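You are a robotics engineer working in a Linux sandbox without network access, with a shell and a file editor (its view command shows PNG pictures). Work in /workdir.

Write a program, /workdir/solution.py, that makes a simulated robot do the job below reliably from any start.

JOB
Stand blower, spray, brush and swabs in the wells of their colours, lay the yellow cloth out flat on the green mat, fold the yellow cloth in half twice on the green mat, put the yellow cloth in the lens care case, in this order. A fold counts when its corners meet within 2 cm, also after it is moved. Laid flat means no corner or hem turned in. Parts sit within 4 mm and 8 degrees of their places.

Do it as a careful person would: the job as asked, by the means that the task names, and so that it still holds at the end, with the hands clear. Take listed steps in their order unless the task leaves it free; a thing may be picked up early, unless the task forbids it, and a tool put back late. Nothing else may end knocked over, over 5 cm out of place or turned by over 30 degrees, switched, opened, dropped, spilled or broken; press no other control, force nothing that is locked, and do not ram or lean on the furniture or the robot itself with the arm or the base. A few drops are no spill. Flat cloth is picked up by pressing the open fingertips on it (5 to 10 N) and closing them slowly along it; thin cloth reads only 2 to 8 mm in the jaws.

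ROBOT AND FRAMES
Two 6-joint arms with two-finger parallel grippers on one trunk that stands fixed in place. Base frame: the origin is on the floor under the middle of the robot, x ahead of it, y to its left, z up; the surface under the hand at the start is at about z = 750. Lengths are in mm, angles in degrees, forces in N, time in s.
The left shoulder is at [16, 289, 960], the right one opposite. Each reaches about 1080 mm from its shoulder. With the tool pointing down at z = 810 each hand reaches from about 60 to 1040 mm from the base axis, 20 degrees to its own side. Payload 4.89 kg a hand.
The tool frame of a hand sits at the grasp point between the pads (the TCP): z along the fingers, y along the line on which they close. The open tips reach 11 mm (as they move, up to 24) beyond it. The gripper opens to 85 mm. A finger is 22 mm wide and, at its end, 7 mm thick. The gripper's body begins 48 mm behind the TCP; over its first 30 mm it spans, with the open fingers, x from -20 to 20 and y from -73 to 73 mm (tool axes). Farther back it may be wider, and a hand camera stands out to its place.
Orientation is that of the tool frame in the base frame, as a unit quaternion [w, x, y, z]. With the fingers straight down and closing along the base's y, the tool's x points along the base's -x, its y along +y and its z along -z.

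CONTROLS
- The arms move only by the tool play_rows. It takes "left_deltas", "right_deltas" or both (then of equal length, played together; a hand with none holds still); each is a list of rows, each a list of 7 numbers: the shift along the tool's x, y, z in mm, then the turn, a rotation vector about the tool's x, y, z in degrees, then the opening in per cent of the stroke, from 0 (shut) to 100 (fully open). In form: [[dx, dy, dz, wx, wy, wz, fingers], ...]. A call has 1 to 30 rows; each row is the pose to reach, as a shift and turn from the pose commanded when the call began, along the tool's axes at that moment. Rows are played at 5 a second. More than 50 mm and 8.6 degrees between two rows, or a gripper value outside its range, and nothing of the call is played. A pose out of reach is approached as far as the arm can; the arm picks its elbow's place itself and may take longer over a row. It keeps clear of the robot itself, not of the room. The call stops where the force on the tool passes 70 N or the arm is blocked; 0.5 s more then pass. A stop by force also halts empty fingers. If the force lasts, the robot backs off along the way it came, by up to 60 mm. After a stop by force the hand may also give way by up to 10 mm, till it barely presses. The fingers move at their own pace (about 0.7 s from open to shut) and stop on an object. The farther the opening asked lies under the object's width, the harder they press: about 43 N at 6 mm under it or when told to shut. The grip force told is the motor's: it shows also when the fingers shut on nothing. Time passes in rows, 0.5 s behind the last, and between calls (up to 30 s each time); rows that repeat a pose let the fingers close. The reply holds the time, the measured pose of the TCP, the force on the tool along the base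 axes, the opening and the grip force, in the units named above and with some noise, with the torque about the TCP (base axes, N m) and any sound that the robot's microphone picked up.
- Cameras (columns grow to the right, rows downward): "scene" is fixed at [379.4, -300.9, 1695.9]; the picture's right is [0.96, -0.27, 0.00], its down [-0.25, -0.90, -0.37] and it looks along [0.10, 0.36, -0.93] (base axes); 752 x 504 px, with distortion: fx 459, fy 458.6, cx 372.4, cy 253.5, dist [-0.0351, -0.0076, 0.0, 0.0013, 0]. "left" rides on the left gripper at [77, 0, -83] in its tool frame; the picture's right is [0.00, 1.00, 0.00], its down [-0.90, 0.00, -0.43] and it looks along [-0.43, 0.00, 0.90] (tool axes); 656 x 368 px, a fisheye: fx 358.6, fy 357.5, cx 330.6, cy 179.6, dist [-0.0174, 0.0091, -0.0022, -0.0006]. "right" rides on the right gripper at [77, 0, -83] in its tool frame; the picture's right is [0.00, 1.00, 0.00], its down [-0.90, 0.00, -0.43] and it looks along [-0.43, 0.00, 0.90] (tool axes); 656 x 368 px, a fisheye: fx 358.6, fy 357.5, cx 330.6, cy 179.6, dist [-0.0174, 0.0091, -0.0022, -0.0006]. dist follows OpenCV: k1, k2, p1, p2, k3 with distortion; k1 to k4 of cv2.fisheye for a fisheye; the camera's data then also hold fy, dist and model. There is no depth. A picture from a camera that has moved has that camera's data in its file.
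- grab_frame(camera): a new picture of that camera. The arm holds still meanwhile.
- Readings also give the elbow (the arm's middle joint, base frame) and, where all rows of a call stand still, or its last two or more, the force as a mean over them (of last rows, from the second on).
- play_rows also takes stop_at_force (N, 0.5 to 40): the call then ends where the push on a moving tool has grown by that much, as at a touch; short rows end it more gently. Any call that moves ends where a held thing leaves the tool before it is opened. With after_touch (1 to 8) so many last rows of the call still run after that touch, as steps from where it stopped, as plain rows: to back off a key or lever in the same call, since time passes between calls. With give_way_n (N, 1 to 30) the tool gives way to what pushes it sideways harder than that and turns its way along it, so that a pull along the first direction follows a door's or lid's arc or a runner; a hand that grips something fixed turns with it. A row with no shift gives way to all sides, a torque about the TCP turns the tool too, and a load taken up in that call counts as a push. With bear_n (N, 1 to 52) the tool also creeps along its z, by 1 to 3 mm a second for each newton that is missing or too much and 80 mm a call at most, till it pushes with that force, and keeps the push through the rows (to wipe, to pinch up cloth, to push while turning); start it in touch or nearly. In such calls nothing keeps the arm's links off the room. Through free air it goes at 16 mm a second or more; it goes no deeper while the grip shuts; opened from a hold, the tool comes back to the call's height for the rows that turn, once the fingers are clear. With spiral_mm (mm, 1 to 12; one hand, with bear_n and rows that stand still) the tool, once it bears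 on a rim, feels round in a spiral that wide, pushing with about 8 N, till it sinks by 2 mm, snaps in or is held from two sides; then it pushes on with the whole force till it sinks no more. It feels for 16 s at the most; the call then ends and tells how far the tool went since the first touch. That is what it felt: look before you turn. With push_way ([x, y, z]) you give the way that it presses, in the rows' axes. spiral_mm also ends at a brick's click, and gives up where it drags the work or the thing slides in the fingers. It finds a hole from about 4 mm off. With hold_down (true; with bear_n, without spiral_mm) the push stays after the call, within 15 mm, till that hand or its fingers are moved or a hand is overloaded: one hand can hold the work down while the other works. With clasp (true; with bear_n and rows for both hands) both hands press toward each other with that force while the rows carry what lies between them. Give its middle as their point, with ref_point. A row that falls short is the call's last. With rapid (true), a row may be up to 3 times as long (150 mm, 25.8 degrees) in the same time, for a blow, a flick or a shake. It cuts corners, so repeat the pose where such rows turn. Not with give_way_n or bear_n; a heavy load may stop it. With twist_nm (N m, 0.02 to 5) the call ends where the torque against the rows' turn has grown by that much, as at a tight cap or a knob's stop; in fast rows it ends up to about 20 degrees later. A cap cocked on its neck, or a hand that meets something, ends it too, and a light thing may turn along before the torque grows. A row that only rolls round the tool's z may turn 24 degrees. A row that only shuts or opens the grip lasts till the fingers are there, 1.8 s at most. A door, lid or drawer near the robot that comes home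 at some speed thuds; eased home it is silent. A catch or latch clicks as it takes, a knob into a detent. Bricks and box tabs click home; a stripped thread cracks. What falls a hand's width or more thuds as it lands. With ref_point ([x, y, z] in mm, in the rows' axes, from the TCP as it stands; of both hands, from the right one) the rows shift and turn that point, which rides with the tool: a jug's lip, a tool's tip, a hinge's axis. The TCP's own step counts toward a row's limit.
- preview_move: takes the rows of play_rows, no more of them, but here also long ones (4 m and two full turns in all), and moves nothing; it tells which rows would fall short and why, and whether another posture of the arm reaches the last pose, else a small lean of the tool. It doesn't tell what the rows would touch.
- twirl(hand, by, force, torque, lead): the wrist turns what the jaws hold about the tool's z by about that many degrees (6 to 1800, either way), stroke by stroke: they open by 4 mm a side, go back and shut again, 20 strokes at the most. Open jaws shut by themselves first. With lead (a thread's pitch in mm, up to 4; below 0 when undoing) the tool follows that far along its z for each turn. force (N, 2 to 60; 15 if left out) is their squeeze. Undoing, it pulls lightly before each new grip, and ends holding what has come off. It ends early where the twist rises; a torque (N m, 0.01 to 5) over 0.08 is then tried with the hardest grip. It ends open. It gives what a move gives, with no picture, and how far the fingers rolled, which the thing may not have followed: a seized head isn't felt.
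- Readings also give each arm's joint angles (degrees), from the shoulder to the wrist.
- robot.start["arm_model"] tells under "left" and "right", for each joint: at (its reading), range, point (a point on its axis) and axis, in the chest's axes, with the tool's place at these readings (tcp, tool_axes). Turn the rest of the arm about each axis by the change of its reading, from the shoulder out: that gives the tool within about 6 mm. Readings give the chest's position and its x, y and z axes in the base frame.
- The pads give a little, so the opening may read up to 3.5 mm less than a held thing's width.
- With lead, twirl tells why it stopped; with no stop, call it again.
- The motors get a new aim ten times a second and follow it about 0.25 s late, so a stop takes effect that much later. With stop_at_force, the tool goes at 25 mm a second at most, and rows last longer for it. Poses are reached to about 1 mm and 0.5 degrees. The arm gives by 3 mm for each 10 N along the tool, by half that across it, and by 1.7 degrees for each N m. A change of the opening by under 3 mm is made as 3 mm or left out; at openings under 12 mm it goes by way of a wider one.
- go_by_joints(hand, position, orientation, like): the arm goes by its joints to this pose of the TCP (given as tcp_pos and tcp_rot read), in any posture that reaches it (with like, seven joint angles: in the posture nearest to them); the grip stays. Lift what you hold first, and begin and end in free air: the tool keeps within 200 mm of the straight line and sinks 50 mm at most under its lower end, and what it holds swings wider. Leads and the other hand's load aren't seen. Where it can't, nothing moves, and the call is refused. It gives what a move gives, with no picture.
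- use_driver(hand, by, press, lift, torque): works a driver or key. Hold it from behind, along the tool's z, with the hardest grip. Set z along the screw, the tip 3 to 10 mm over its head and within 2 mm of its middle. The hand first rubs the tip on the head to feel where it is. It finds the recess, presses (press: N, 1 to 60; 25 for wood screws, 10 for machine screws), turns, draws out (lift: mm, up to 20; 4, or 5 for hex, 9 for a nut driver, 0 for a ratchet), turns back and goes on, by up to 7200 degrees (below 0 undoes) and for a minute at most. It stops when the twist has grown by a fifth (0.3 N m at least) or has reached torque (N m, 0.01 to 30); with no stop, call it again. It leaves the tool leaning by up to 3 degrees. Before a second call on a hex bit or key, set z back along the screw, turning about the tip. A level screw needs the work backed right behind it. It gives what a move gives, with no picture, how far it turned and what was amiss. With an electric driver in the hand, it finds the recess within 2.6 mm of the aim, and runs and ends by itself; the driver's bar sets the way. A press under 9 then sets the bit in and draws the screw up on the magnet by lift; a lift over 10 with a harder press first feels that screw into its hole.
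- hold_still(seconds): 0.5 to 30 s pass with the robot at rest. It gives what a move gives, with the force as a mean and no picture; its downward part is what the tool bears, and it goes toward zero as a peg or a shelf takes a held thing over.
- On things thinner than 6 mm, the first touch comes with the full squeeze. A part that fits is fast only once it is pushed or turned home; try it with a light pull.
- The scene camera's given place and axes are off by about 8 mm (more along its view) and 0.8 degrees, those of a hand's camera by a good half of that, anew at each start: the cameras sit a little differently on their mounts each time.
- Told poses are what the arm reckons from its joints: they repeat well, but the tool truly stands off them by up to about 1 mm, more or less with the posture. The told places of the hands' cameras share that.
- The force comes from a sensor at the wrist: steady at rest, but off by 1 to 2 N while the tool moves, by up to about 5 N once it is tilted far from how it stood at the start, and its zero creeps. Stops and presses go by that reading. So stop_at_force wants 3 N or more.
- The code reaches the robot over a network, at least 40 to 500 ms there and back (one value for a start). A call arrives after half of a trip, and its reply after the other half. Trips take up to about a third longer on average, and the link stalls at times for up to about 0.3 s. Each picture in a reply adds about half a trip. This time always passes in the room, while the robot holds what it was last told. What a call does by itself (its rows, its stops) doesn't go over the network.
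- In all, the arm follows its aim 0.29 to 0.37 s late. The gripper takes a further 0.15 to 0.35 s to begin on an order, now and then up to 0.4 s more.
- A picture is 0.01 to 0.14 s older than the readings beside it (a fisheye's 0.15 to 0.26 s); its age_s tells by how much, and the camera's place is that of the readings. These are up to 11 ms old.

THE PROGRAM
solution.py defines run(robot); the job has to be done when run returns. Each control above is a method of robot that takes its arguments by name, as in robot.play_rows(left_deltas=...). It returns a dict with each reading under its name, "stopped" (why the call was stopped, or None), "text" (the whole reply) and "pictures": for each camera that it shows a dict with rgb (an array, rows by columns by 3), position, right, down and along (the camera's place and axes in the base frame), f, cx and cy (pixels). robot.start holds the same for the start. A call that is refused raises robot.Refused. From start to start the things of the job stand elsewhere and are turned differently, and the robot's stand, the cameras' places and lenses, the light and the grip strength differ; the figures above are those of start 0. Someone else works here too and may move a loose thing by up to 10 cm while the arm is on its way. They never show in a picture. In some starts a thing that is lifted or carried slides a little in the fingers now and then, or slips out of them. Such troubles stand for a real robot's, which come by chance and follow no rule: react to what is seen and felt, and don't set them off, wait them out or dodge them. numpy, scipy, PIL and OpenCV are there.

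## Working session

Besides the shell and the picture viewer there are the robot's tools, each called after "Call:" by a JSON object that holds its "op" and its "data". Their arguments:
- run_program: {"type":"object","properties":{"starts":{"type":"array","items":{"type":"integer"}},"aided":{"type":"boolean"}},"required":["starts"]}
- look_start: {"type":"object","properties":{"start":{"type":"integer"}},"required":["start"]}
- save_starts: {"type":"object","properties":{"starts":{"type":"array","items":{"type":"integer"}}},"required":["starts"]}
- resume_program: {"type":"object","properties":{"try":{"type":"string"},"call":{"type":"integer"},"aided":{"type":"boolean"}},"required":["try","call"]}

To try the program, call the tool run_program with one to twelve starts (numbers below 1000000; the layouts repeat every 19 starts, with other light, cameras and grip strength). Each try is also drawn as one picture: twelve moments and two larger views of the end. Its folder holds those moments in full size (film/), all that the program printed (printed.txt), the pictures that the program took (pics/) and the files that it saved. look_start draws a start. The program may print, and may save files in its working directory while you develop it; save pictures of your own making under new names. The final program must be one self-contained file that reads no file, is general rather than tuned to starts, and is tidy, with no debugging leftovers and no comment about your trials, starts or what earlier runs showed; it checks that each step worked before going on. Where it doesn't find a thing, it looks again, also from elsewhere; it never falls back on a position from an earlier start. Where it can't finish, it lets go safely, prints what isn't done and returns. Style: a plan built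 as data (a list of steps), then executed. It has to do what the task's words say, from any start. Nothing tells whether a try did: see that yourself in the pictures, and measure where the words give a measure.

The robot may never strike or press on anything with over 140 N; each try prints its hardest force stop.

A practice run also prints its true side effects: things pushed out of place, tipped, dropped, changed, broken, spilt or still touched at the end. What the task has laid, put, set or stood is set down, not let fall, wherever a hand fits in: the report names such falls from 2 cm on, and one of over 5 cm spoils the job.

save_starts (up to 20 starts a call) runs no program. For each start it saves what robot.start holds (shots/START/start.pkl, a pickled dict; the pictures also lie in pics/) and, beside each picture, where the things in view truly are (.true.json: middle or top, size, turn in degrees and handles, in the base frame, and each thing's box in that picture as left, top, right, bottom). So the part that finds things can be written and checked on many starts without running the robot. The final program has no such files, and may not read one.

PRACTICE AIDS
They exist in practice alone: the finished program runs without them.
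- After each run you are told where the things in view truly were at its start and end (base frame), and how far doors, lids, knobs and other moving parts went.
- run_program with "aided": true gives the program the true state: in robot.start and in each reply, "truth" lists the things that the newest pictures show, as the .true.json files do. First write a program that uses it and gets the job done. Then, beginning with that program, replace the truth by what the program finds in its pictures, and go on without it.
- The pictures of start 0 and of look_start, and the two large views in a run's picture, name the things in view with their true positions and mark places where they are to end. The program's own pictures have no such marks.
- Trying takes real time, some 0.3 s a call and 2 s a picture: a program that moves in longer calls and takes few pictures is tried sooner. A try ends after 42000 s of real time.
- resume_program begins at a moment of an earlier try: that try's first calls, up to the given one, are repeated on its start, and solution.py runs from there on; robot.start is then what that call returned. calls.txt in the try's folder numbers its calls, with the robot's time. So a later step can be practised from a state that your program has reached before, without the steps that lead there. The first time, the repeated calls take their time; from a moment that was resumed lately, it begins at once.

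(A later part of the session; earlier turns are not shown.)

```bash
cd /workdir; sed -n 1,330p dev/src/40_items.py
```

```text
# ---------------------------------------------------------------- the work place

CLEAR_Z = 905.0     # a hand's grasp point at this height passes over everything on the table
ITEM_TRIES = 8


class Bench:
    """The robot and what is known of the things before it."""

    def __init__(self, robot):
        self.rig = Rig(robot)
        self.mat = None
        self.case = None
        self.case_home = None
        self.loose = {}     # item name -> where it stands on the table
        self.stood = []     # the items in their wells
        self.heap = np.zeros((0, 2))
        self.cloth = None
        self.ridge = 0      # which hem of the cloth was held last: 1 the far one, -1 the near one
        self.own_corners = []   # where the corners of the folded cloth lie
        self.busy = None    # the hand that carries something

    def on_mat(self, x, y):
        return self.mat.middle + turned([x, y], self.mat.angle)

    def idle_gap(self, hand):
        return self.rig.aim[hand].gap if hand == self.busy else OPEN

    def rest_pose(self, hand):
        return Pose(np.array([340.0, OUTWARD[hand] * 520, 1030.0]), 0.0, self.idle_gap(hand))

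    def park(self, *hands):
        rig = self.rig
        away = [hand for hand in hands if norm(rig.aim[hand].pos - self.rest_pose(hand).pos) > 10]
        if away:
            rig.move({hand: rig.over(hand, self.rest_pose(hand), CLEAR_Z) for hand in away})

    def within_reach(self, hand, pose):
        """A pose, drawn toward the shoulder as far as needed."""
        for _ in range(40):
            if self.rig.reaches(hand, pose):
                break
            pose = pose._replace(pos=pose.pos + at(unit(heading(self.rig.shoulder[hand] - pose.pos)), 0) * 10)
        return pose

    def look(self, hand, pose):
        pose = pose._replace(gap=self.idle_gap(hand))
        self.rig.go(hand, *self.rig.over(hand, pose, CLEAR_Z), hold=2)
        return self.rig.view(hand)

    def look_at(self, hand, xy, height, yaw=0.0):
        """A view with a place in the middle of the part of the picture that the fingers leave free."""
        return self.look(hand, self.within_reach(hand, camera_over(xy, height, yaw, 0.3 * (height - TABLE_Z))))

    def overview(self):
        """Views of the whole work place, from the scene camera and from both hands."""
        rig = self.rig
        self.park(*HANDS)
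        views = [rig.view('scene')]
        for hand in HANDS:
            views.append(self.look_at(hand, self.on_mat(0, OUTWARD[hand] * 280), 1150))
        return views


def survey(bench):
    """Finds the mat, measures how the cameras sit, then finds the case, the items and the cloth."""
    rig = bench.rig
    start_views = [View(picture) for picture in rig.robot.start['pictures'].values()]
    bench.park(*HANDS)
    shots = [('scene', rig.picture('scene'))]
    ahead = np.array([600.0, 0.0])
    mat = find_mat([View(shots[0][1])], ahead, 500) or find_mat(start_views, ahead, 500)
    for hand in HANDS:
        if mat is None:
            mat = find_mat([bench.look_at(hand, ahead + [0, OUTWARD[hand] * 100], 1250)], ahead, 500)
            bench.park(hand)
    if mat is None:
        raise Trouble('the green mat is not in sight')
    bench.mat = mat
    for yaw, height, back in ((80, 1010, 90), (0, 1100, 130), (-80, 1050, 110)):
        rig.move({hand: [camera_over(bench.on_mat(-40, OUTWARD[hand] * 240), height, OUTWARD[hand] * yaw, back)]
                  for hand in HANDS}, hold=2)
        shots += [(hand, rig.picture(hand)) for hand in HANDS]
    rig.mounts, misses = fit_mounts(shots, mat.middle)
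    note('mounts', rig.mounts, len(misses), np.median(misses))
    views = [View(picture, rig.mounts[name]) for name, picture in shots]
    bench.mat = find_mat(views, mat.middle, 300) or mat
    bench.case = find_case(views[:1] + views[1::2], bench.on_mat(0, 250), 300)
    if bench.case is None:
        locate_case(bench, 'left')
    take_stock(bench, views[:1] + views[2::2], bench.on_mat(0, -280), 300)


def take_stock(bench, views, near, half):
    """Notes where the loose items and the cloth are."""
    for item in ITEMS:
        if item not in bench.stood:
            place = find_item(views, item, near, half, exclude=lambda xy: in_case(bench, xy))
            if place is not None:
                bench.loose[item.name] = place
    plan = Plan(views[0], near, half, TABLE_Z + 15, 10.0)
    bench.heap = plan.xy[largest_patch(is_colour(plan.rgb, 'yellow'))]


def in_case(bench, xy):
    return box_distance(xy, bench.case.middle, CASE_SIZE, bench.case.angle) < 8


def locate_case(bench, hand, view=None):
    """Finds the case again: in a given view, then from above, then from everywhere."""
    near = bench.case.middle if bench.case else bench.on_mat(0, 250)
    case = view and find_case([view], near, 130)
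    case = case or find_case([bench.look_at(hand, near, 1100)], near, 200)
    case = case or find_case(bench.overview(), bench.on_mat(0, 200), 450)
    if not case:
        raise Trouble('the lens care case is not in sight')
    bench.case = case
    return case


# ---------------------------------------------------------------- standing the items

def obstacles(bench, but=None):
    """Places, radii and top heights of what stands about."""
    things = [(bench.loose[i.name], i.width / 2, TABLE_Z + item_height(i))
              for i in ITEMS if i.name in bench.loose and i is not but]
    things += [(on_case(bench.case, i.well), i.width / 2, CASE_FLOOR_Z + item_height(i)) for i in bench.stood]
    return things


def hand_clearance(bench, xy, yaw, but=None):
    """The room between a low hand (fingers, knuckles and camera) and the things that stand about."""
    room = [min(box_distance(place, xy, (34, 136), yaw), box_distance(place, xy - unit(yaw) * 70, (50, 40), yaw) + 25) - radius
            for place, radius, _ in obstacles(bench, but)]
    return min(room, default=100.0)


def grasp_yaw(bench, hand, item, place, liked):
    def merit(yaw):
        tips = place + np.outer([-1, 1], unit(yaw + 90)) * (item.width / 2 + 16)
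        cloth = min(norm(bench.heap[:, None] - tips).min(initial=30.0), 30)
        return min(hand_clearance(bench, place, yaw, item), 25) + 0.4 * cloth - 0.02 * abs(yaw - liked)
    return max(bench.rig.bearing(hand, place) + np.arange(-140, 141, 10), key=merit)


def carry_path(bench, item, start, goal):
    """Poses that take an item from one pose to another, as low as the things on the way allow."""
    count = int(max(norm(goal.pos[:2] - start.pos[:2]) / 15, 1)) + 1
    poses = [between(start, goal, share) for share in np.linspace(0, 1, count + 1)]
    xy = np.array([pose.pos[:2] for pose in poses])
    foot = np.full(len(xy), MAT_Z + 12)
    foot[box_distance(xy, bench.case.middle, CASE_SIZE, bench.case.angle) < 45] = CASE_TOP_Z + 14
    if len(bench.heap):
        foot[norm(xy[:, None] - bench.heap).min(axis=1) < item.width / 2 + 12] = TABLE_Z + 70
    for place, radius, top in obstacles(bench, item):
        for k, pose in enumerate(poses):
            if norm(xy[k] - place) < radius + item.width / 2 + 8 or \
                    box_distance(place, xy[k], (30, item.width + 24), pose.yaw) < radius + 4:
                foot[k] = max(foot[k], top + 10)
            elif box_distance(place, xy[k], (40, 140), pose.yaw) < radius + 6:
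                foot[k] = max(foot[k], top - item.grip_height - 5)
    foot = ndimage.maximum_filter1d(foot, 3)
    foot = np.max(foot - 15 * np.abs(np.arange(len(xy))[:, None] - np.arange(len(xy))), axis=1)
    lifted = [pose._replace(pos=at(pose.pos, z + item.grip_height)) for pose, z in zip(poses, foot)]
    bends = [k for k in range(len(xy)) if k in (0, len(xy) - 1) or abs(foot[k - 1] - 2 * foot[k] + foot[k + 1]) > 1]
    return [lifted[k] for k in bends] + [goal]


def holds(rig, hand, item):
    return -4.5 < rig.width(hand) - item.width < 7


def backed(pose, length):
    """A pose drawn back along its fingers."""
    return pose._replace(pos=pose.pos - rotation(pose).apply([0, 0, length]))


def seize(bench, hand, item, grip):
    """Goes on to a grip and shuts the fingers on an item; False if they meet something or miss it."""
    rig = bench.rig
    if not rig.go(hand, grip, step=5, stop_at_force=5):
        rig.go(hand, grip._replace(gap=item.width + 6), grip._replace(gap=item.width - 7), hold=1)
        if holds(rig, hand, item):
            bench.loose.pop(item.name, None)
            bench.busy = hand
            return True
    rig.go(hand, rig.changed(hand, gap=grip.gap), backed(grip, 70))
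    return False


def let_go(bench, hand, item):
    """Opens the fingers round an item and draws them clear of it."""
    rig, bench.busy = bench.rig, None
    loose = rig.changed(hand, gap=min(item.width + 24, 60))
    rig.go(hand, loose, hold=2)
    rig.go(hand, backed(loose, item_height(item) - item.grip_height + 35), step=15)


def put_down(bench, hand, item):
    """Lowers the held item till it touches, and lets go."""
    bench.rig.go(hand, bench.rig.changed(hand, -45), step=4, stop_at_force=4)
    let_go(bench, hand, item)


def set_down(bench, hand, item):
    """Stands the held item on a free place of the mat; it may hang lower in the fingers than it was taken."""
    rig, place = bench.rig, free_spot(bench, item)
    above = rig.changed(hand, pos=at(place, MAT_Z + item.grip_height + 10))
    rig.go(hand, *[pose._replace(pos=pose.pos + 25 * UP) for pose in carry_path(bench, item, rig.aim[hand], above)], step=30)
    put_down(bench, hand, item)
    bench.loose[item.name] = place


def room_at(bench, item, xy):
    """How far a place is from the other things."""
    return min(*[norm(xy - place) - radius for place, radius, _ in obstacles(bench, item)],
               box_distance(xy, bench.case.middle, CASE_SIZE, bench.case.angle) + 20,
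               norm(bench.heap - xy).min(initial=200.0) + 20)


def mat_places(bench):
    return [bench.on_mat(x - 10, y - 20) for x, y in grid((80, 20), (100, 20))]


def free_spot(bench, item):
    """A place on the mat, clear of other things, that both hands reach."""
    places = [xy for xy in mat_places(bench) if all(bench.rig.reaches(h, Pose(at(xy, CLEAR_Z), 0.0, OPEN), 25) for h in HANDS)]
    return max(places, key=lambda xy: min(room_at(bench, item, xy), 95) - 0.05 * norm(xy - bench.on_mat(-40, -60)))


def nearest_hand(bench, xy):
    return min(HANDS, key=lambda hand: norm(xy - bench.rig.shoulder[hand][:2]))


def tug_cloth_off(bench, hand, item):
    """Draws the cloth a little away from an item that it touches."""
    rig, place = bench.rig, bench.loose[item.name]
    view = bench.look(hand, camera_over(place, 1030, rig.yaws(hand, place, heading(bench.heap.mean(axis=0) - place), 360)[0], 12))
    plan = Plan(view, place, 150, TABLE_Z + 25, 2.0)
    yellow = ndimage.binary_opening(is_colour(plan.rgb, 'yellow'), np.ones((3, 3)))
    note('cloth gap', norm(plan.xy[yellow] - place).min(initial=99.0) - item.width / 2)
    if norm(plan.xy[yellow] - place).min(initial=99.0) > item.width / 2 + 8:
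        return
    inner = plan.xy[ndimage.binary_erosion(yellow, iterations=7)]
    for xy in sorted(inner, key=lambda xy: abs(norm(xy - place) - 55))[:400:10]:
        end = xy + unit(heading(bench.heap.mean(axis=0) - place)) * 45
        for yaw in rig.yaws(hand, xy, heading(place - xy), 45):
            if all(hand_clearance(bench, p, yaw) > 12 and rig.reaches(hand, Pose(at(p, CLEAR_Z), yaw, 0.0)) for p in (xy, end)):
                if pinch(rig, {hand: Pose(at(xy, CLEAR_Z), yaw, 40.0)}):
                    rig.go(hand, rig.changed(hand, pos=at(end, rig.aim[hand].pos[2] + 10)), step=8)
                    release(rig, [hand], 44)
                return


def pick_item(bench, hand, item, liked_yaw):
    """Takes an upright item from the table; False if it is not standing where it was last seen, or is missed."""
    rig = bench.rig
    gap = item.width + 24
    if norm(bench.heap - bench.loose[item.name]).min(initial=99.0) < item.width / 2 + 25:
        tug_cloth_off(bench, hand, item)
    place, height = bench.loose[item.name], CLEAR_Z
    for _ in range(5):
        yaw = grasp_yaw(bench, hand, item, place, liked_yaw) if height == CLEAR_Z else rig.aim[hand].yaw
        pose = Pose(at(place, height), yaw, gap)
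        if not rig.reaches(hand, pose):
            return False
        rig.go(hand, *(rig.over(hand, pose, CLEAR_Z) if height == CLEAR_Z else [pose]), hold=2)
        view = rig.view(hand)
        seen = find_item([view], item, place, 130, exclude=lambda xy: in_case(bench, xy))
        if seen is None or norm(seen - place) < 15 and not stands_at(view, item, at(seen, TABLE_Z), bench.case, 15):
            del bench.loose[item.name]
            return False
        shift, place = norm(seen - place), seen
        bench.loose[item.name] = place
        if height < CLEAR_Z and shift < 4:
            rig.go(hand, pose._replace(pos=at(place, height)))
            return seize(bench, hand, item, rig.changed(hand, pos=at(place, TABLE_Z + item.grip_height)))
        height = CLEAR_Z if shift > 15 else TABLE_Z + item_height(item) + tip_reach(gap) + 8
    return False


def well_poses(bench, hand, item):
    """Where the hand holds an item to look at its well, and where the item then stands in it."""
    well = on_case(bench.case, item.well)
    for yaw in (*bench.rig.yaws(hand, well, bench.case.angle + 180, 360), *bench.rig.yaws(hand, well, bench.case.angle, 360)):
        across = unit(bench.case.angle + 90)
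        looking = Pose(at(well - 45 * across, CASE_TOP_Z + 18 + item.grip_height), yaw, item.width - 7)
        seated = looking._replace(pos=at(well, CASE_FLOOR_Z + item.grip_height))
        if all(bench.rig.reaches(hand, p._replace(pos=at(p.pos, CLEAR_Z + 20))) for p in (looking, seated)):
            return looking, seated
    return None


def lower_into(rig, hand, mouth):
    """Lowers an item from 9 mm over its well, feeling round the rim if it catches; True once it is in."""
    def depth():
        return mouth.pos[2] - 9 - rig.pos(hand)[2]

    rig.go(hand, mouth._replace(pos=at(mouth.pos, rig.aim[hand].pos[2])), mouth, step=15, hold=1)
    rig.go(hand, mouth._replace(pos=mouth.pos - [0, 0, 38]), step=3, stop_at_force=5)
    caught = depth()
    note('depth', caught)
    if caught > 11:
        return True
    rig.go(hand, rig.aim[hand], hold=2, bear_n=9, spiral_mm=5)
    note('spiral', depth(), rig.pos(hand) - mouth.pos)
    return depth() > min(caught + 9, 11)


def put_in_well(bench, hand, item):
    """Stands the held item in its well; False if it had to be put down elsewhere."""
    rig = bench.rig
    empty = [i for i in ITEMS if i not in bench.stood]
    for _ in range(3):
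        poses = well_poses(bench, hand, item)
        if poses is None:
            break
        looking, seated = poses
        rig.go(hand, *carry_path(bench, item, rig.aim[hand], looking), step=35, hold=2)
        view = rig.view(hand)
        slide = slid_by(view, item, rig.pos(hand) - item.grip_height * UP, bench.case)
        if slide is None:
            break
        case = find_well(view, bench.case, item, empty)
        if case is None:
            rig.go(hand, rig.changed(hand, 170), hold=2)
            locate_case(bench, hand, rig.view(hand))
            continue
```

```bash
cd /workdir; sed -n 330,610p dev/src/40_items.py
```

```text
            continue
        bench.case = case
        height = WELL_TOP_Z + 9 + item.grip_height + max(slide - 2, 0)
        if lower_into(rig, hand, seated._replace(pos=at(on_case(case, item.well), height))):
            let_go(bench, hand, item)
            return True
        rig.go(hand, rig.changed(hand, 30), step=15)
        break
    set_down(bench, hand, item)
    return False


def stands_in_well(bench, hand, item):
    """Looks at a well from its side, and from another side if that shows something amiss."""
    rig = bench.rig
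    for side in (-1, 1):
        well = on_case(bench.case, item.well)
        pose = camera_over(well + unit(bench.case.angle + 90) * side * 120, 1010,
                           rig.yaws(hand, well, bench.case.angle)[0], 50)
        view = bench.look(hand, bench.within_reach(hand, pose))
        case = locate_case(bench, hand, view)
        if stands_at(view, item, at(on_case(case, item.well), CASE_FLOOR_Z), case, 6.5):
            return True
    return False


def stand_item(bench, item):
    rig = bench.rig
    for _ in range(ITEM_TRIES):
        try:
            if item.name not in bench.loose and not set_upright(bench, item):
                continue
            above = Pose(at(bench.loose[item.name], CLEAR_Z), 0.0, OPEN)
            takers = [hand for hand in HANDS[::-1] if rig.reaches(hand, above, 20)]
            if not takers:
                raise Trouble(f'the {item.name} is out of reach')
            hand = next((h for h in takers if well_poses(bench, h, item)), takers[0])
            bench.park(other(hand))
            poses = well_poses(bench, hand, item)
            if (pick_item(bench, hand, item, poses[0].yaw if poses else rig.aim[hand].yaw)
                    and put_in_well(bench, hand, item) and stands_in_well(bench, hand, item)):
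                bench.stood.append(item)
                return
        except (Slipped, Blocked) as mishap:
            note('MISHAP', mishap)
            bench.loose.pop(item.name, None)
            clear_hands(bench)
    raise Trouble(f'the {item.name} does not stand in its well')


def check_items(bench):
    """Stands again what no longer stands properly in its well."""
    bench.park('right')
    row = on_case(bench.case, (0, -60))
    view = bench.look('left', bench.within_reach('left', camera_over(row, 1080, bench.rig.yaws('left', row, bench.case.angle)[0], 80)))
    case = locate_case(bench, 'left', view)
    for item in list(bench.stood):
        if not stands_at(view, item, at(on_case(case, item.well), CASE_FLOOR_Z), case, 6.5):
            bench.park('right')
            if not stands_in_well(bench, 'left', item):
                bench.stood.remove(item)
                stand_item(bench, item)


def clear_hands(bench):
    """After a mishap: opens the hands where they are and draws them back, up and apart."""
    rig, bench.busy = bench.rig, None
    for hand in HANDS:
        rig.sync(hand)
        for move in (lambda: rig.changed(hand, gap=min(rig.width(hand) + 30, OPEN)), lambda: backed(rig.aim[hand], 40),
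                     lambda: rig.changed(hand, pos=rig.aim[hand].pos + [0, OUTWARD[hand] * 25, 60])):
            with contextlib.suppress(Slipped, Blocked):
                rig.go(hand, move(), step=20, hold=1)


# ---------------------------------------------------------------- fallen items

def sight_item(bench, item, near=None):
    """How an item lies or stands, from two close views of each patch of its colour in turn."""
    if near is None:
        views = bench.overview()
        bench.case = find_case(views, bench.case.middle, 130) or bench.case
        places = paint_places(views, item, bench.case, bench.mat.middle)
    for place in [near] if near is not None else places[:5]:
        hand = nearest_hand(bench, place)
        if bench.rig.reaches(hand, Pose(at(place, CLEAR_Z), 0.0, OPEN)):
            bench.park(other(hand))
            sight = fit_item([bench.look_at(hand, place + [0, side], 1000) for side in (-75, 75)], item, place, bench.case)
            if sight:
                return sight
    return None if near is None else sight_item(bench, item)


def grip_on(bench, item, sight, yaw, lean):
    """The pose that has the fingertips round an item's body, leaning toward its foot and clear of the ground."""
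    pose = Pose(None, yaw, item.width + 20, -unit(heading(sight.axis)) * lean)
    way = rotation(pose).apply([0, 0, 1])
    tips = sight.foot + sight.axis * (item.grip_height - 23) + way * 13 * norm(np.cross(way, sight.axis))
    lowest = (CASE_FLOOR_Z + 2 if in_case(bench, tips[:2]) else MAT_Z) + 2 + 11 * unit(lean)[1]
    return pose._replace(pos=tips - way * (max(lowest - tips[2], 0) / -way[2] + 23))


def erecting(bench, hand, item, sight):
    """The grip on a lying item, the pose in which it then stands on the same spot, and the room for both; or None."""
    xy, way, tilt = (sight.foot + 30 * sight.axis)[:2], heading(sight.axis), tilt_of(sight.axis)
    for yaw in bench.rig.yaws(hand, xy, way, 360):
        grip = grip_on(bench, item, sight, yaw, min(tilt - 35, 55))
        stand = grip._replace(lean=grip.lean + unit(way) * tilt)
        foot = (rotation(stand) * rotation(grip).inv()).apply(sight.foot - grip.pos)
        stand = stand._replace(pos=at(xy, MAT_Z + 12) - foot, gap=item.width - 7)
        if all(bench.rig.reaches(hand, pose._replace(pos=at(pose.pos, z)), 25) for pose in (grip, stand) for z in (780, CLEAR_Z)):
            swept = xy + np.outer(np.linspace(-150, 120, 10), unit(way))
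            beyond = box_distance(swept, bench.on_mat(-100, 0), MAT_SIZE + [200, 60], bench.mat.angle).max()
            return grip, stand, min(*(room_at(bench, item, p) - 75 for p in swept), -beyond)
    return None


def finger_rooms(bench, grip):
    """How far the left and the right finger of an upright hand are from the case's walls and wells."""
    rims = [np.linspace(a, b, 100) for a, b in CASE_WALLS] + [item.well + item.well_radius * CIRCLE for item in ITEMS]
    return [box_distance(on_case(bench.case, np.concatenate(rims)), grip.pos[:2] + unit(grip.yaw + side) * (grip.gap / 2 + 5),
                         (22, 10), grip.yaw).min() for side in (90, -90)]


def roll_aside(bench, hand, item, sight, way):
    """Rolls a lying item along a heading under the fingertips; tells the place."""
    rig, body = bench.rig, sight.foot + 35 * sight.axis
    touch_down(rig, {hand: Pose(at(body[:2] + unit(way), CLEAR_Z), rig.yaws(hand, body, way)[0], 14.0)}, 3, body[2] + item.width / 2)
    rig.go(hand, rig.changed(hand, pos=rig.aim[hand].pos + at(unit(way) * 42, 0)), step=4, bear_n=3)
    rig.go(hand, rig.changed(hand, 60), step=20)
    return body[:2] + unit(way) * 25


def fetch(bench, item, sight):
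    """Lays a lying item where there is room to stand it up, or rolls it to where it can be taken; tells the place."""
    rig, way = bench.rig, heading(sight.axis)
    options = []
    for hand, xy, goal in itertools.product(HANDS, mat_places(bench)[::3], range(-135, 136, 45)):
        plan = erecting(bench, hand, item, Sight(at(xy - 30 * unit(goal), MAT_Z + item.width / 2), at(unit(goal), 0)))
        for yaw in rig.yaws(hand, sight.foot, way) if plan else []:
            grip = grip_on(bench, item, sight, yaw, 0)
            laid = Pose(at(xy, grip.pos[2] + 8), yaw + wrap(goal - way), item.width - 7)
            if all(rig.reaches(hand, pose._replace(pos=at(pose.pos, CLEAR_Z))) for pose in (grip, laid)):
                options.append((min(plan[2], 25) + min(hand_clearance(bench, grip.pos[:2], yaw, item), 10)
                                - 0.03 * abs(laid.yaw - yaw) - 0.02 * norm(laid.pos - grip.pos), hand, grip, laid))
    if not options:
        raise Trouble(f'the {item.name} lies out of reach')
    _, hand, grip, laid = max(options, key=lambda option: option[0])
    bench.park(other(hand))
    rig.go(hand, *rig.over(hand, backed(grip, 45), CLEAR_Z))
    left, right = finger_rooms(bench, grip)
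    note('rooms', left, right)
    if min(left, right) < 1 or not seize(bench, hand, item, grip):
        return roll_aside(bench, hand, item, sight, grip.yaw + (90 if left > right else -90))
    way_there = np.linspace(grip.pos[:2], laid.pos[:2], 12)
    crowded = any(norm(way_there - place).min() < radius + 85 for place, radius, _ in obstacles(bench, item))
    rig.go(hand, *rig.over(hand, laid, CLEAR_Z if crowded else grip.pos[2] + 42), step=25)
    rig.go(hand, rig.changed(hand, -45), step=3, stop_at_force=4)
    let_go(bench, hand, item)
    return laid.pos[:2]


def set_upright(bench, item):
    """Finds an item that is lost, has fallen or sits askew, and stands it on the mat; False if that fails."""
    rig, near = bench.rig, None
    for fetched in range(4):
        sight = sight_item(bench, item, near)
        if sight is None:
            return False
        xy, tilt = sight.foot[:2], tilt_of(sight.axis)
        note('SIGHT', sight, tilt)
        if tilt < 12 and not in_case(bench, xy):
            bench.loose[item.name] = xy
            return True
        if tilt < 50:
            hand = nearest_hand(bench, xy)
            bench.park(other(hand))
            grip = grip_on(bench, item, sight, grasp_yaw(bench, hand, item, xy, rig.yaws(hand, xy, bench.case.angle)[0]), tilt)
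            rig.go(hand, *rig.over(hand, backed(grip, 65), CLEAR_Z))
            if not seize(bench, hand, item, grip):
                return False
            rig.go(hand, backed(rig.aim[hand], 30), backed(rig.aim[hand], 40)._replace(lean=(0.0, 0.0)), step=10)
            set_down(bench, hand, item)
            return True
        plans = [(hand, *plan) for hand in HANDS if (plan := erecting(bench, hand, item, sight))]
        hand, grip, stand, room = max(plans, key=lambda plan: plan[3], default=(None, None, None, -np.inf))
        if room > -25 * min(fetched, 2) and not in_case(bench, xy):
            bench.park(other(hand))
            rig.go(hand, *rig.over(hand, backed(grip, 45), CLEAR_Z))
            if not seize(bench, hand, item, grip):
                return False
            rig.go(hand, rig.changed(hand, 22), stand._replace(pos=stand.pos + 8 * UP), stand, step=15)
            put_down(bench, hand, item)
            bench.loose[item.name] = (sight.foot + 30 * sight.axis)[:2]
            return True
        near = fetch(bench, item, sight)
    return False


# ---------------------------------------------------------------- making room on the mat

WORK_SIZE = MAT_SIZE + [40, -10]


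def free_table(views, case, near):
    """A map of how far each place is from anything that lies on the table, the case apart."""
    plans = [Plan(view, near, 420, TABLE_Z, 3.0) for view in views]
    bare = np.any([(is_colour(p.rgb, 'wood') | is_colour(p.rgb, 'green')) & p.seen for p in plans], axis=0)
    bare |= box_distance(plans[0].xy, case.middle, CASE_SIZE, case.angle) < 18
    return plans[0], ndimage.distance_transform_edt(~ndimage.binary_opening(~bare, np.ones((4, 4)))) * 3.0


def slide_case(bench, goal):
    """Takes the case by a wall of its tray and slides it to a place."""
    rig, hand = bench.rig, 'left'
    bench.park(other(hand))
    for attempt in range(5):
        case = locate_case(bench, hand)
        miss, turn = norm(goal.middle - case.middle), wrap(goal.angle - case.angle)
        if miss < 12 + 4 * attempt and abs(turn) < 6 + 3 * attempt:
            return
        grips = []
        for local, along in (((0, -136), 0), ((-98.5, -45), 90), ((98.5, -45), 90)):
            xy = on_case(case, local)
            for yaw in rig.yaws(hand, xy, case.angle + along):
                pose = Pose(at(xy, CASE_TOP_Z + 6), yaw, 24.0)
                end = Pose(at(on_case(goal, local), CASE_TOP_Z + 10), yaw + turn, 0.0)
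                if all(rig.reaches(hand, p._replace(pos=at(p.pos, CLEAR_Z))) for p in (pose, end)):
                    crowding = max(24 - norm(bench.cloth.outline - xy).min(), 0) if bench.cloth else 0
                    grips.append((min(hand_clearance(bench, xy, yaw), 50) - 0.3 * xy[1] - 0.05 * abs(yaw) - 10 * crowding, pose, end))
        if not grips or attempt == 4:
            break
        _, pose, end = max(grips, key=lambda grip: grip[0])
        with contextlib.suppress(Slipped, Blocked):
            rig.go(hand, *rig.over(hand, backed(pose, 26), CLEAR_Z))
            if not rig.go(hand, pose, step=5, stop_at_force=6):
                rig.go(hand, pose._replace(gap=0.0), hold=1)
                if rig.width(hand) > 0.4:
                    rig.go(hand, rig.changed(hand, 4), hold=2)
                    rig.go(hand, between(rig.aim[hand], end, 0.03), between(rig.aim[hand], end, 0.97), end, step=8)
                    rig.go(hand, rig.changed(hand, -4), step=2)
        rig.go(hand, rig.changed(hand, gap=24.0))
        rig.go(hand, rig.changed(hand, 40))
    raise Trouble('the case could not be slid')


def make_room(bench):
    """Slides the case off the part of the mat that the cloth needs."""
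    bench.park('right')
    view = bench.look_at('left', bench.case.middle + [30, 60], 1150)
    case = locate_case(bench, 'left', view)
    rim = np.concatenate([on_case(case, np.linspace(a, b, 25)) for a, b in CASE_WALLS[:4]])

    wells = on_case(case, [item.well for item in ITEMS])

    def overlap(shift):
        """How far the case is in the way of the cloth, or its items in the way of a hand's camera."""
        return max(0, *(-box_distance(points + shift, bench.mat.middle, WORK_SIZE + [0, 2 * more], bench.mat.angle).min()
                        for points, more in ((rim, 0), (wells, 78))))

    if overlap(np.zeros(2)) < 15:
        return
    views = [view, bench.look_at('left', case.middle + [60, 140], 1120, -70), bench.rig.view('scene')]
    plan, room = free_table(views, case, case.middle + [0, 60])
    front = turned(rim - bench.mat.middle, -bench.mat.angle)[:, 0].min() + MAT_SIZE[0] / 2
    over_table = rim[turned(rim - bench.mat.middle, -bench.mat.angle)[:, 0] > 50 - MAT_SIZE[0] / 2]

    def cost(shift):
        tight = max(15 - min(plan.read(room, over_table + shift * [1, share]).min() for share in (0.5, 1)), 0)
        return norm(shift) + 6 * overlap(shift) + 30 * tight + 30 * max(min(front, 0) - front - shift[0], 0)

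    shift = min(grid((60, 10), (110, 5)) + [-20, 110], key=cost)
    note('shift', shift, cost(shift))
    bench.case_home = bench.case_home or case
    slide_case(bench, Spot(case.middle + shift, case.angle))


def case_back(bench):
    if bench.case_home is not None:
        slide_case(bench, bench.case_home)
        bench.case_home = None
```

```bash
cd /workdir; sed -n 1,340p dev/src/50_cloth.py
```

```text
# ---------------------------------------------------------------- handling cloth

TABLE_EDGE = MAT_SIZE[0] / 2 + 6     # from the middle of the mat
HOME_Y = -14.0
FLAT_ROUNDS = 16
TWO_LAYERS = 3.0     # what the jaws read at least when they pinch two layers
# The way of the fingertips, ahead and up in shares of the hanging length, on which cloth lies down without a kink.
TRAIL = np.array([(0, 1), (0.3, 0.87), (0.5, 0.74), (0.77, 0.5), (0.95, 0.26), (1.03, 0.1)])


class Spoiled(Exception):
    """The cloth is out of shape and has to be laid out anew."""


def cloth_home(bench):
    return bench.on_mat(0, HOME_Y)


def search_cloth(bench):
    """Roughly where the cloth is, from views of the whole work place."""
    plans = [Plan(view, bench.mat.middle, 650, TABLE_Z + 10, 5.0) for view in bench.overview()]
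    patch = largest_patch(np.any([is_colour(p.rgb, 'yellow') & p.seen for p in plans], axis=0))
    if patch.sum() < 120:
        raise Trouble('the yellow cloth is not in sight')
    return plans[0].xy[patch].mean(axis=0)


def see_cloth(bench, near):
    """The cloth from above: with both hands' cameras where both arms reach, else with the nearer one."""
    rig = bench.rig
    for attempt, height in enumerate((1200, 1320, 1250, 1350)):
        near = search_cloth(bench) if attempt == 2 else near
        poses = {hand: camera_over(near + [0, OUTWARD[hand] * 130], height, 0.0, 0.3 * (height - TABLE_Z)) for hand in HANDS}
        if all(rig.reaches(hand, pose) for hand, pose in poses.items()) and norm(near - bench.mat.middle) < 170:
            rig.move({hand: rig.over(hand, pose, CLEAR_Z) for hand, pose in poses.items()}, hold=2)
            views = [rig.view(hand) for hand in HANDS]
        else:
            hand = HANDS[int(near[1] < 0)]
            bench.park(other(hand))
            views = [bench.look_at(hand, near, height)]
        level = CASE_FLOOR_Z if in_case(bench, near) else MAT_Z
        cloth = find_cloth(views, near, level)
        if cloth:
            bench.cloth = cloth
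            note_cloth(cloth)
            return cloth
        part = find_cloth(views[:1], near, level, whole=False)
        near = part.middle if part else near
    raise Trouble('the yellow cloth cannot be seen as a whole')


def tip_of(pose):
    return pose.pos + tip_reach(pose.gap) * rotation(pose).apply([0, 0, 1])


def with_tips_at(pose, place):
    return pose._replace(pos=pose.pos + place - tip_of(pose))


def standing(pose, xy, level):
    """A pose shifted so that its fingertips are over a place, with their lowest corner at a level."""
    axes = rotation(pose).as_matrix()
    middle = level + np.abs(axes[2, :2]) @ [11, pose.gap / 2 + 7]
    return pose._replace(pos=at(xy, middle) - tip_reach(pose.gap) * axes[:, 2])


def touch_down(rig, grips, force, level=MAT_Z):
    """Presses open fingertips on the cloth, at the grips' places."""
    touches = {hand: standing(grip, grip.pos, level) for hand, grip in grips.items()}
    height = min(CLEAR_Z, *(rig.aim[hand].pos[2] for hand in grips))
    rig.move({hand: rig.over(hand, backed(pose, 45), height) for hand, pose in touches.items()})
    rig.move({hand: [backed(pose, 7)] for hand, pose in touches.items()}, step=20, hold=1)
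    rig.move({hand: [rig.aim[hand]] for hand in grips}, hold=5, bear_n=force)


def shut_on_cloth(rig, hands, force, shut=0.0):
    """Shuts the pressing fingers slowly and lifts them a little; True if each hand has cloth."""
    try:
        rig.move({hand: [rig.changed(hand, gap=max(rig.aim[hand].gap * k / 4, shut)) for k in (3, 2, 1, 0)] for hand in hands},
                 bear_n=force)
        pressed = [rig.width(hand) for hand in hands]
        rig.move({hand: [rig.changed(hand, 14)] for hand in hands}, hold=2)
    except Slipped:
        return False
    note('PINCH', pressed, [rig.width(hand) for hand in hands])
    return all(rig.pinches(hand) for hand in hands)


def pinch(rig, grips, level=MAT_Z):
    touch_down(rig, grips, 7, level)
    if shut_on_cloth(rig, grips, 7):
        return True
    release(rig, grips, 40, level)
    return False


def release(rig, hands, gap, level=MAT_Z, height=3):
    """Lets cloth go with the fingertips at a small height over it, and draws back."""
    rig.move({hand: [standing(rig.aim[hand], tip_of(rig.aim[hand]), level + height)] for hand in hands}, step=15)
    rig.move({hand: [rig.changed(hand, gap=gap)] for hand in hands}, hold=2)
    rig.move({hand: [backed(rig.aim[hand], 25), backed(rig.aim[hand], 70)] for hand in hands}, step=25)


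def give_up_hold(bench):
    """After a slip or a stop: lays on the mat what a hand still holds, and clears the hands."""
    rig = bench.rig
    for hand in HANDS:
        rig.sync(hand)
    holders = [hand for hand in HANDS if rig.pinches(hand)][:1]
    with contextlib.suppress(Slipped, Blocked):
        for hand in holders:
            free = other(hand)
            rig.go(free, rig.changed(free, gap=30.0), hold=2)
            rig.go(free, rig.changed(free, pos=rig.aim[free].pos + [0, OUTWARD[free] * 60, 30]), step=20)
            bench.park(free)
            over_mat = rig.changed(hand, pos=at(bench.on_mat(-60, 0), 1030), lean=(0.0, 0.0))
            rig.go(hand, *rig.over(hand, over_mat, 1030), over_mat._replace(pos=at(bench.on_mat(70, 0), 800)), step=30)
            release(rig, [hand], 40)
            return
    clear_hands(bench)


def together(*stations):
    """Paths for each hand from a row of poses for all of them."""
    return {hand: [station[hand] for station in stations] for hand in stations[0]}


# ---------------------------------------------------------------- laying the cloth flat

def free_grip(bench, xy, gap, *later):
    """A hand and a pose to pinch at a place, from which it also reaches some later places."""
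    rig = bench.rig
    options = [(hand, Pose(at(xy, CLEAR_Z), yaw, gap)) for hand in HANDS for yaw in (0.0, 45.0, -45.0, 90.0, -90.0)]
    options = [(hand, pose) for hand, pose in options
               if all(rig.reaches(hand, pose._replace(pos=at(p, CLEAR_Z))) for p in (xy, *later))]
    if not options:
        raise Trouble('the yellow cloth is out of reach')
    return max(options, key=lambda o: min(hand_clearance(bench, xy, o[1].yaw), 30) - 0.01 * abs(o[1].yaw)
               + 0.001 * OUTWARD[o[0]] * xy[1])


def inside_point(cloth, way, depth=22):
    """The place well inside the outline that lies farthest along a direction."""
    contour = cloth.outline.astype(np.float32)
    places = cloth.middle + grid((180, 4), (180, 4))
    depths = np.array([cv2.pointPolygonTest(contour, place, True) for place in places.tolist()])
    places = places[depths >= min(depth, depths.max())]
    return places[(places @ way).argmax()]


def tow(bench, cloth):
    """Draws the cloth by its leading end on to the middle of the mat."""
    rig = bench.rig
    shift = cloth_home(bench) - cloth.outline.mean(axis=0)
    xy = inside_point(cloth, shift)
    hand, grip = free_grip(bench, xy, 44.0, xy + shift)
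    bench.park(other(hand))
    if not pinch(rig, {hand: grip}):
        return cloth.middle
    rig.go(hand, rig.changed(hand, pos=at(xy + shift * 0.1, 800)), rig.changed(hand, pos=at(xy + shift, 795)), step=20)
    release(rig, [hand], 50)
    return cloth_home(bench)


def hang_out(bench, cloth, choice):
    """Lifts the cloth by one place so that it falls open, and trails it on to the mat."""
    rig = bench.rig
    tray = on_case(bench.case, TRAY_MIDDLE)
    places = [corner.tip + unit(corner.inward) * 22 for corner in sorted(cloth.corners, key=trueness, reverse=True)]
    places = [xy for xy in places if abs(box_distance(xy, tray, TRAY_SIZE, bench.case.angle)) > 28]
    xy = places[choice % len(places)] if places else inside_point(cloth, tray - cloth.middle, 45)
    start, end = bench.on_mat(-20, -170), bench.on_mat(-20, 110)
    hand, grip = free_grip(bench, xy, 36.0, start, end)
    bench.park(other(hand))
    if not pinch(rig, {hand: grip}, CASE_FLOOR_Z if in_case(bench, xy) else MAT_Z):
        return cloth.middle
    bench.own_corners = []
    stations = [(xy, 1130), (start, 1130), (start, 1080), (end, 800)]
    rig.go(hand, *[rig.changed(hand, pos=at(*station)) for station in stations], step=25)
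    release(rig, [hand], 42)
    return cloth_home(bench)


def trueness(corner):
    """How likely a pointed place is one of the cloth's own corners, not the end of a fold."""
    return np.exp(-((corner.angle - 85) / 45) ** 2) / (1 + max(corner.rise - 0.5, 0) / 3)


def hem_grips(bench, first, second, lay):
    """Grips on the two ends of a hem that will lead along the heading `lay`, and the turn that this takes."""
    outward = heading(second.tip - first.tip) - 90
    turn = wrap(lay - outward)
    ends = dict(zip(HANDS, (second, first) if unit(lay)[0] > 0 else (first, second)))
    grips = {}
    for hand, corner in ends.items():
        square = outward + (135 if corner is first else -135)
        skew = np.clip(wrap(corner.inward - square), -22, 22)
        depth = 21 if corner.angle > 65 else 30
        grips[hand] = Pose(at(corner.tip + unit(corner.inward) * depth, CLEAR_Z),
                           bench.mat.angle - 90 * OUTWARD[hand] - turn + skew, 34.0)
    apart = norm(grips['left'].pos - grips['right'].pos)
    fits = abs(turn) < 115 and apart > 115 and all(bench.rig.reaches(hand, grip) for hand, grip in grips.items())
    return (grips, turn) if fits else None


def waviness(line):
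    """How much a line turns in all, either way."""
    steps = np.diff(line[5:-5:6], axis=0)
    return np.abs(wrap(np.diff([heading(step) for step in steps]))).sum()


def best_hem(bench, cloth, tried):
    """The grips, turn and laying direction for the two corners that most likely end one hem."""
    options = []
    for first, second in itertools.permutations(cloth.corners, 2):
        chord = second.tip - first.tip
        if norm(chord) > CLOTH_SIDE + 14:
            continue
        edge = cloth.outline.take(first.index + np.arange((second.index - first.index) % len(cloth.outline)), axis=0, mode='wrap')
        skews = [wrap(first.inward - heading(chord) - 45), wrap(second.inward - heading(chord) - 135)]
        merit = (trueness(first) + trueness(second) + 0.25 * ramp(norm(chord), 150, 240) + 0.15 * ramp(norm(chord), 228, 240)
                 - np.abs(skews).sum() / 340 - min(waviness(edge), 400) / 300
                 - sum(norm(first.tip - a) + norm(second.tip - b) < 70 for a, b in tried))
        for way, cost in ((0, 0.0), (180, 0.1)):
            lay = bench.mat.angle + way
            if found := hem_grips(bench, first, second, lay):
                options.append((merit - cost - abs(found[1]) / 1500, *found, lay, (first.tip, second.tip)))
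    note('hems', [(round(float(o[0]), 2), int(o[2]), int(o[3]), np.int32(o[4]).tolist()) for o in sorted(options, key=lambda o: -o[0])[:4]])
    return max(options, key=lambda option: option[0], default=None)


def spread(bench, grips, turn, lay):
    """Lifts the pinched hem, draws it taut and trails the cloth out over the mat, a little too far."""
    rig = bench.rig
    home, way, bench.own_corners = cloth_home(bench), unit(lay), []
    begin = {hand: rig.aim[hand] for hand in HANDS}
    middle, span = (begin['left'].pos + begin['right'].pos)[:2] / 2, norm(begin['left'].pos - begin['right'].pos)
    across = bench.mat.angle + 90

    def holding(xy, z, apart, share=1.0):
        side = unit(across - turn * (1 - share)) * apart / 2
        return {hand: Pose(at(xy + OUTWARD[hand] * side, z),
                           share * (across - 90 - 90 * OUTWARD[hand]) + (1 - share) * begin[hand].yaw, 0.0) for hand in HANDS}

    hanging, slack = home - way * 60, np.clip(span - 8, 150, 195)
    rig.move(together(*[holding(middle + (hanging - middle) * k, 830 + 240 * k, span + (slack - span) * k, k)
                        for k in np.linspace(0, 1, 7)]), step=35, hold=1)
    rig.move(together(holding(hanging, 1070, 330)), step=4, stop_at_force=3)
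    span = norm(rig.pos('left') - rig.pos('right')) - 3
    note('TAUT', span, rig.width('left'), rig.width('right'), 'lay', lay)
    if not all(rig.pinches(hand) for hand in HANDS):
        raise Slipped('the yellow cloth')
    end = home + way * 118
    if way[0] > 0:
        back = home - way * (TABLE_EDGE + 19)
        stations = [(hanging, 1070), (back, 1060), (back, 830), (back + way * 40, 800), (end - way * 30, 797)]
    else:
        back = home - way * 125
        while not all(rig.reaches(hand, pose) for hand, pose in holding(back, 1030, span).items()):
            back = back + way * 10
        stations = [(back, 1030), *[(back + way * ahead, MAT_Z + 24 + rise) for ahead, rise in TRAIL[:-1] * 212]]
    rig.move(together(*[holding(xy, z, span) for xy, z in stations], holding(end, 788, span)), step=25)
    release(rig, HANDS, 44, height=10)
    bench.ridge = int(np.sign(way[0]))


def smooth(bench, cloth):
    """Draws the cloth to the middle of the mat, away from the hem that was held, so that the ridge there is pulled flat."""
    rig, lead = bench.rig, -bench.ridge
    grips, ends = {}, {}
    for hand in HANDS:
        corner = corner_of(cloth, lead, OUTWARD[hand])
        shift = bench.on_mat(lead * 132, OUTWARD[hand] * CLOTH_SIDE / 2 + HOME_Y) - corner
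        shift[0] = lead * np.clip(lead * shift[0], 14, 28)
        shift[1] = np.clip(shift[1], -abs(shift[0]) / 2, abs(shift[0]) / 2)
        place = corner - turned([lead * 14, OUTWARD[hand] * 28], cloth.angle)
        grips[hand], ends[hand] = Pose(at(place, CLEAR_Z), cloth.angle, 24.0), place + shift
        note('DRAW', hand, corner, shift)
    touch_down(rig, grips, 7)
    rig.move({hand: [rig.changed(hand, pos=at(ends[hand], rig.aim[hand].pos[2]))] for hand in HANDS}, step=2.5, hold=1, bear_n=7)
    rig.move({hand: [rig.changed(hand, 45)] for hand in HANDS}, step=20)


def curled_corners(cloth):
    """The corners of an open cloth's rectangle that its outline falls short of."""
    tips = [box_corner(cloth, x, y) for x in (-1, 1) for y in (-1, 1)]
    return [tip for tip in tips if is_open(cloth) and not is_square(cloth, tip) and norm(cloth.outline - tip).min() < 26]


def dab(bench, cloth, tip):
    """Strokes a corner that stands up outward and presses it down."""
    rig, inward = bench.rig, heading(cloth.middle - tip)
    hand = HANDS[int(tip[1] < cloth.middle[1])]
    bench.park(other(hand))
    yaw = max(rig.yaws(hand, tip, inward + 90), key=lambda yaw: min(hand_clearance(bench, tip, yaw), 30))
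    start, end = (standing(Pose(None, yaw, 0.0), tip + unit(inward) * depth, MAT_Z + rise) for depth, rise in ((44, 8), (11, 5)))
    rig.go(hand, *rig.over(hand, backed(start, 30), CLEAR_Z))
    rig.go(hand, start, end, step=10, hold=1)
    rig.go(hand, end, hold=4, bear_n=4)
    note('DAB', rig.pos(hand), rig.force(hand))
    rig.go(hand, rig.changed(hand, 45), step=20)


def is_spread(cloth):
    tips = np.array([c.tip for c in cloth.corners if abs(c.angle - 90) < 28]).reshape(-1, 2)
    return len(tips) >= 3 and cloth.size.min() > 205 and cloth.size.max() < 270 and cloth.area > 0.8 * CLOTH_SIDE ** 2


def is_open(cloth):
    return is_spread(cloth) and cloth.area > 0.92 * CLOTH_SIDE ** 2


def is_square(cloth, tip, allowance=0):
    corner = corner_near(cloth, tip, 22)
    return corner is not None and abs(corner.angle - 90) < 13 + allowance


def can_smooth(bench, cloth):
    """Whether the cloth lies square and open, with a sound hem and room to draw it on the side away from its ridge."""
    lead = -bench.ridge
    return (is_open(cloth) and abs(cloth.angle - bench.mat.angle) < 25
            and all(is_square(cloth, box_corner(cloth, lead, side), 4) for side in (-1, 1))
            and norm(corner_of(cloth, lead, 1) - corner_of(cloth, lead, -1)) > CLOTH_SIDE - 12
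            and (turned(cloth.outline - bench.mat.middle, -bench.mat.angle)[:, 0] * lead).max() < 131)


def is_on_mat(bench, cloth):
    return box_distance(cloth.outline, bench.mat.middle, MAT_SIZE, bench.mat.angle).max() < 2


def lay_flat(bench):
    near = bench.cloth.middle if bench.cloth else bench.heap.mean(axis=0) if len(bench.heap) else search_cloth(bench)
    tried, stale, widest, draws, dabs = [], 0, 0.0, 0, 1
    for attempt in range(FLAT_ROUNDS):
        cloth = see_cloth(bench, near)
        to_smooth = draws > 0 and can_smooth(bench, cloth)
        curled = curled_corners(cloth) if dabs else []
        if is_flat(cloth, 0 if to_smooth or curled else np.clip(1.5 * (attempt - 4), 0, 9)) and is_on_mat(bench, cloth):
```

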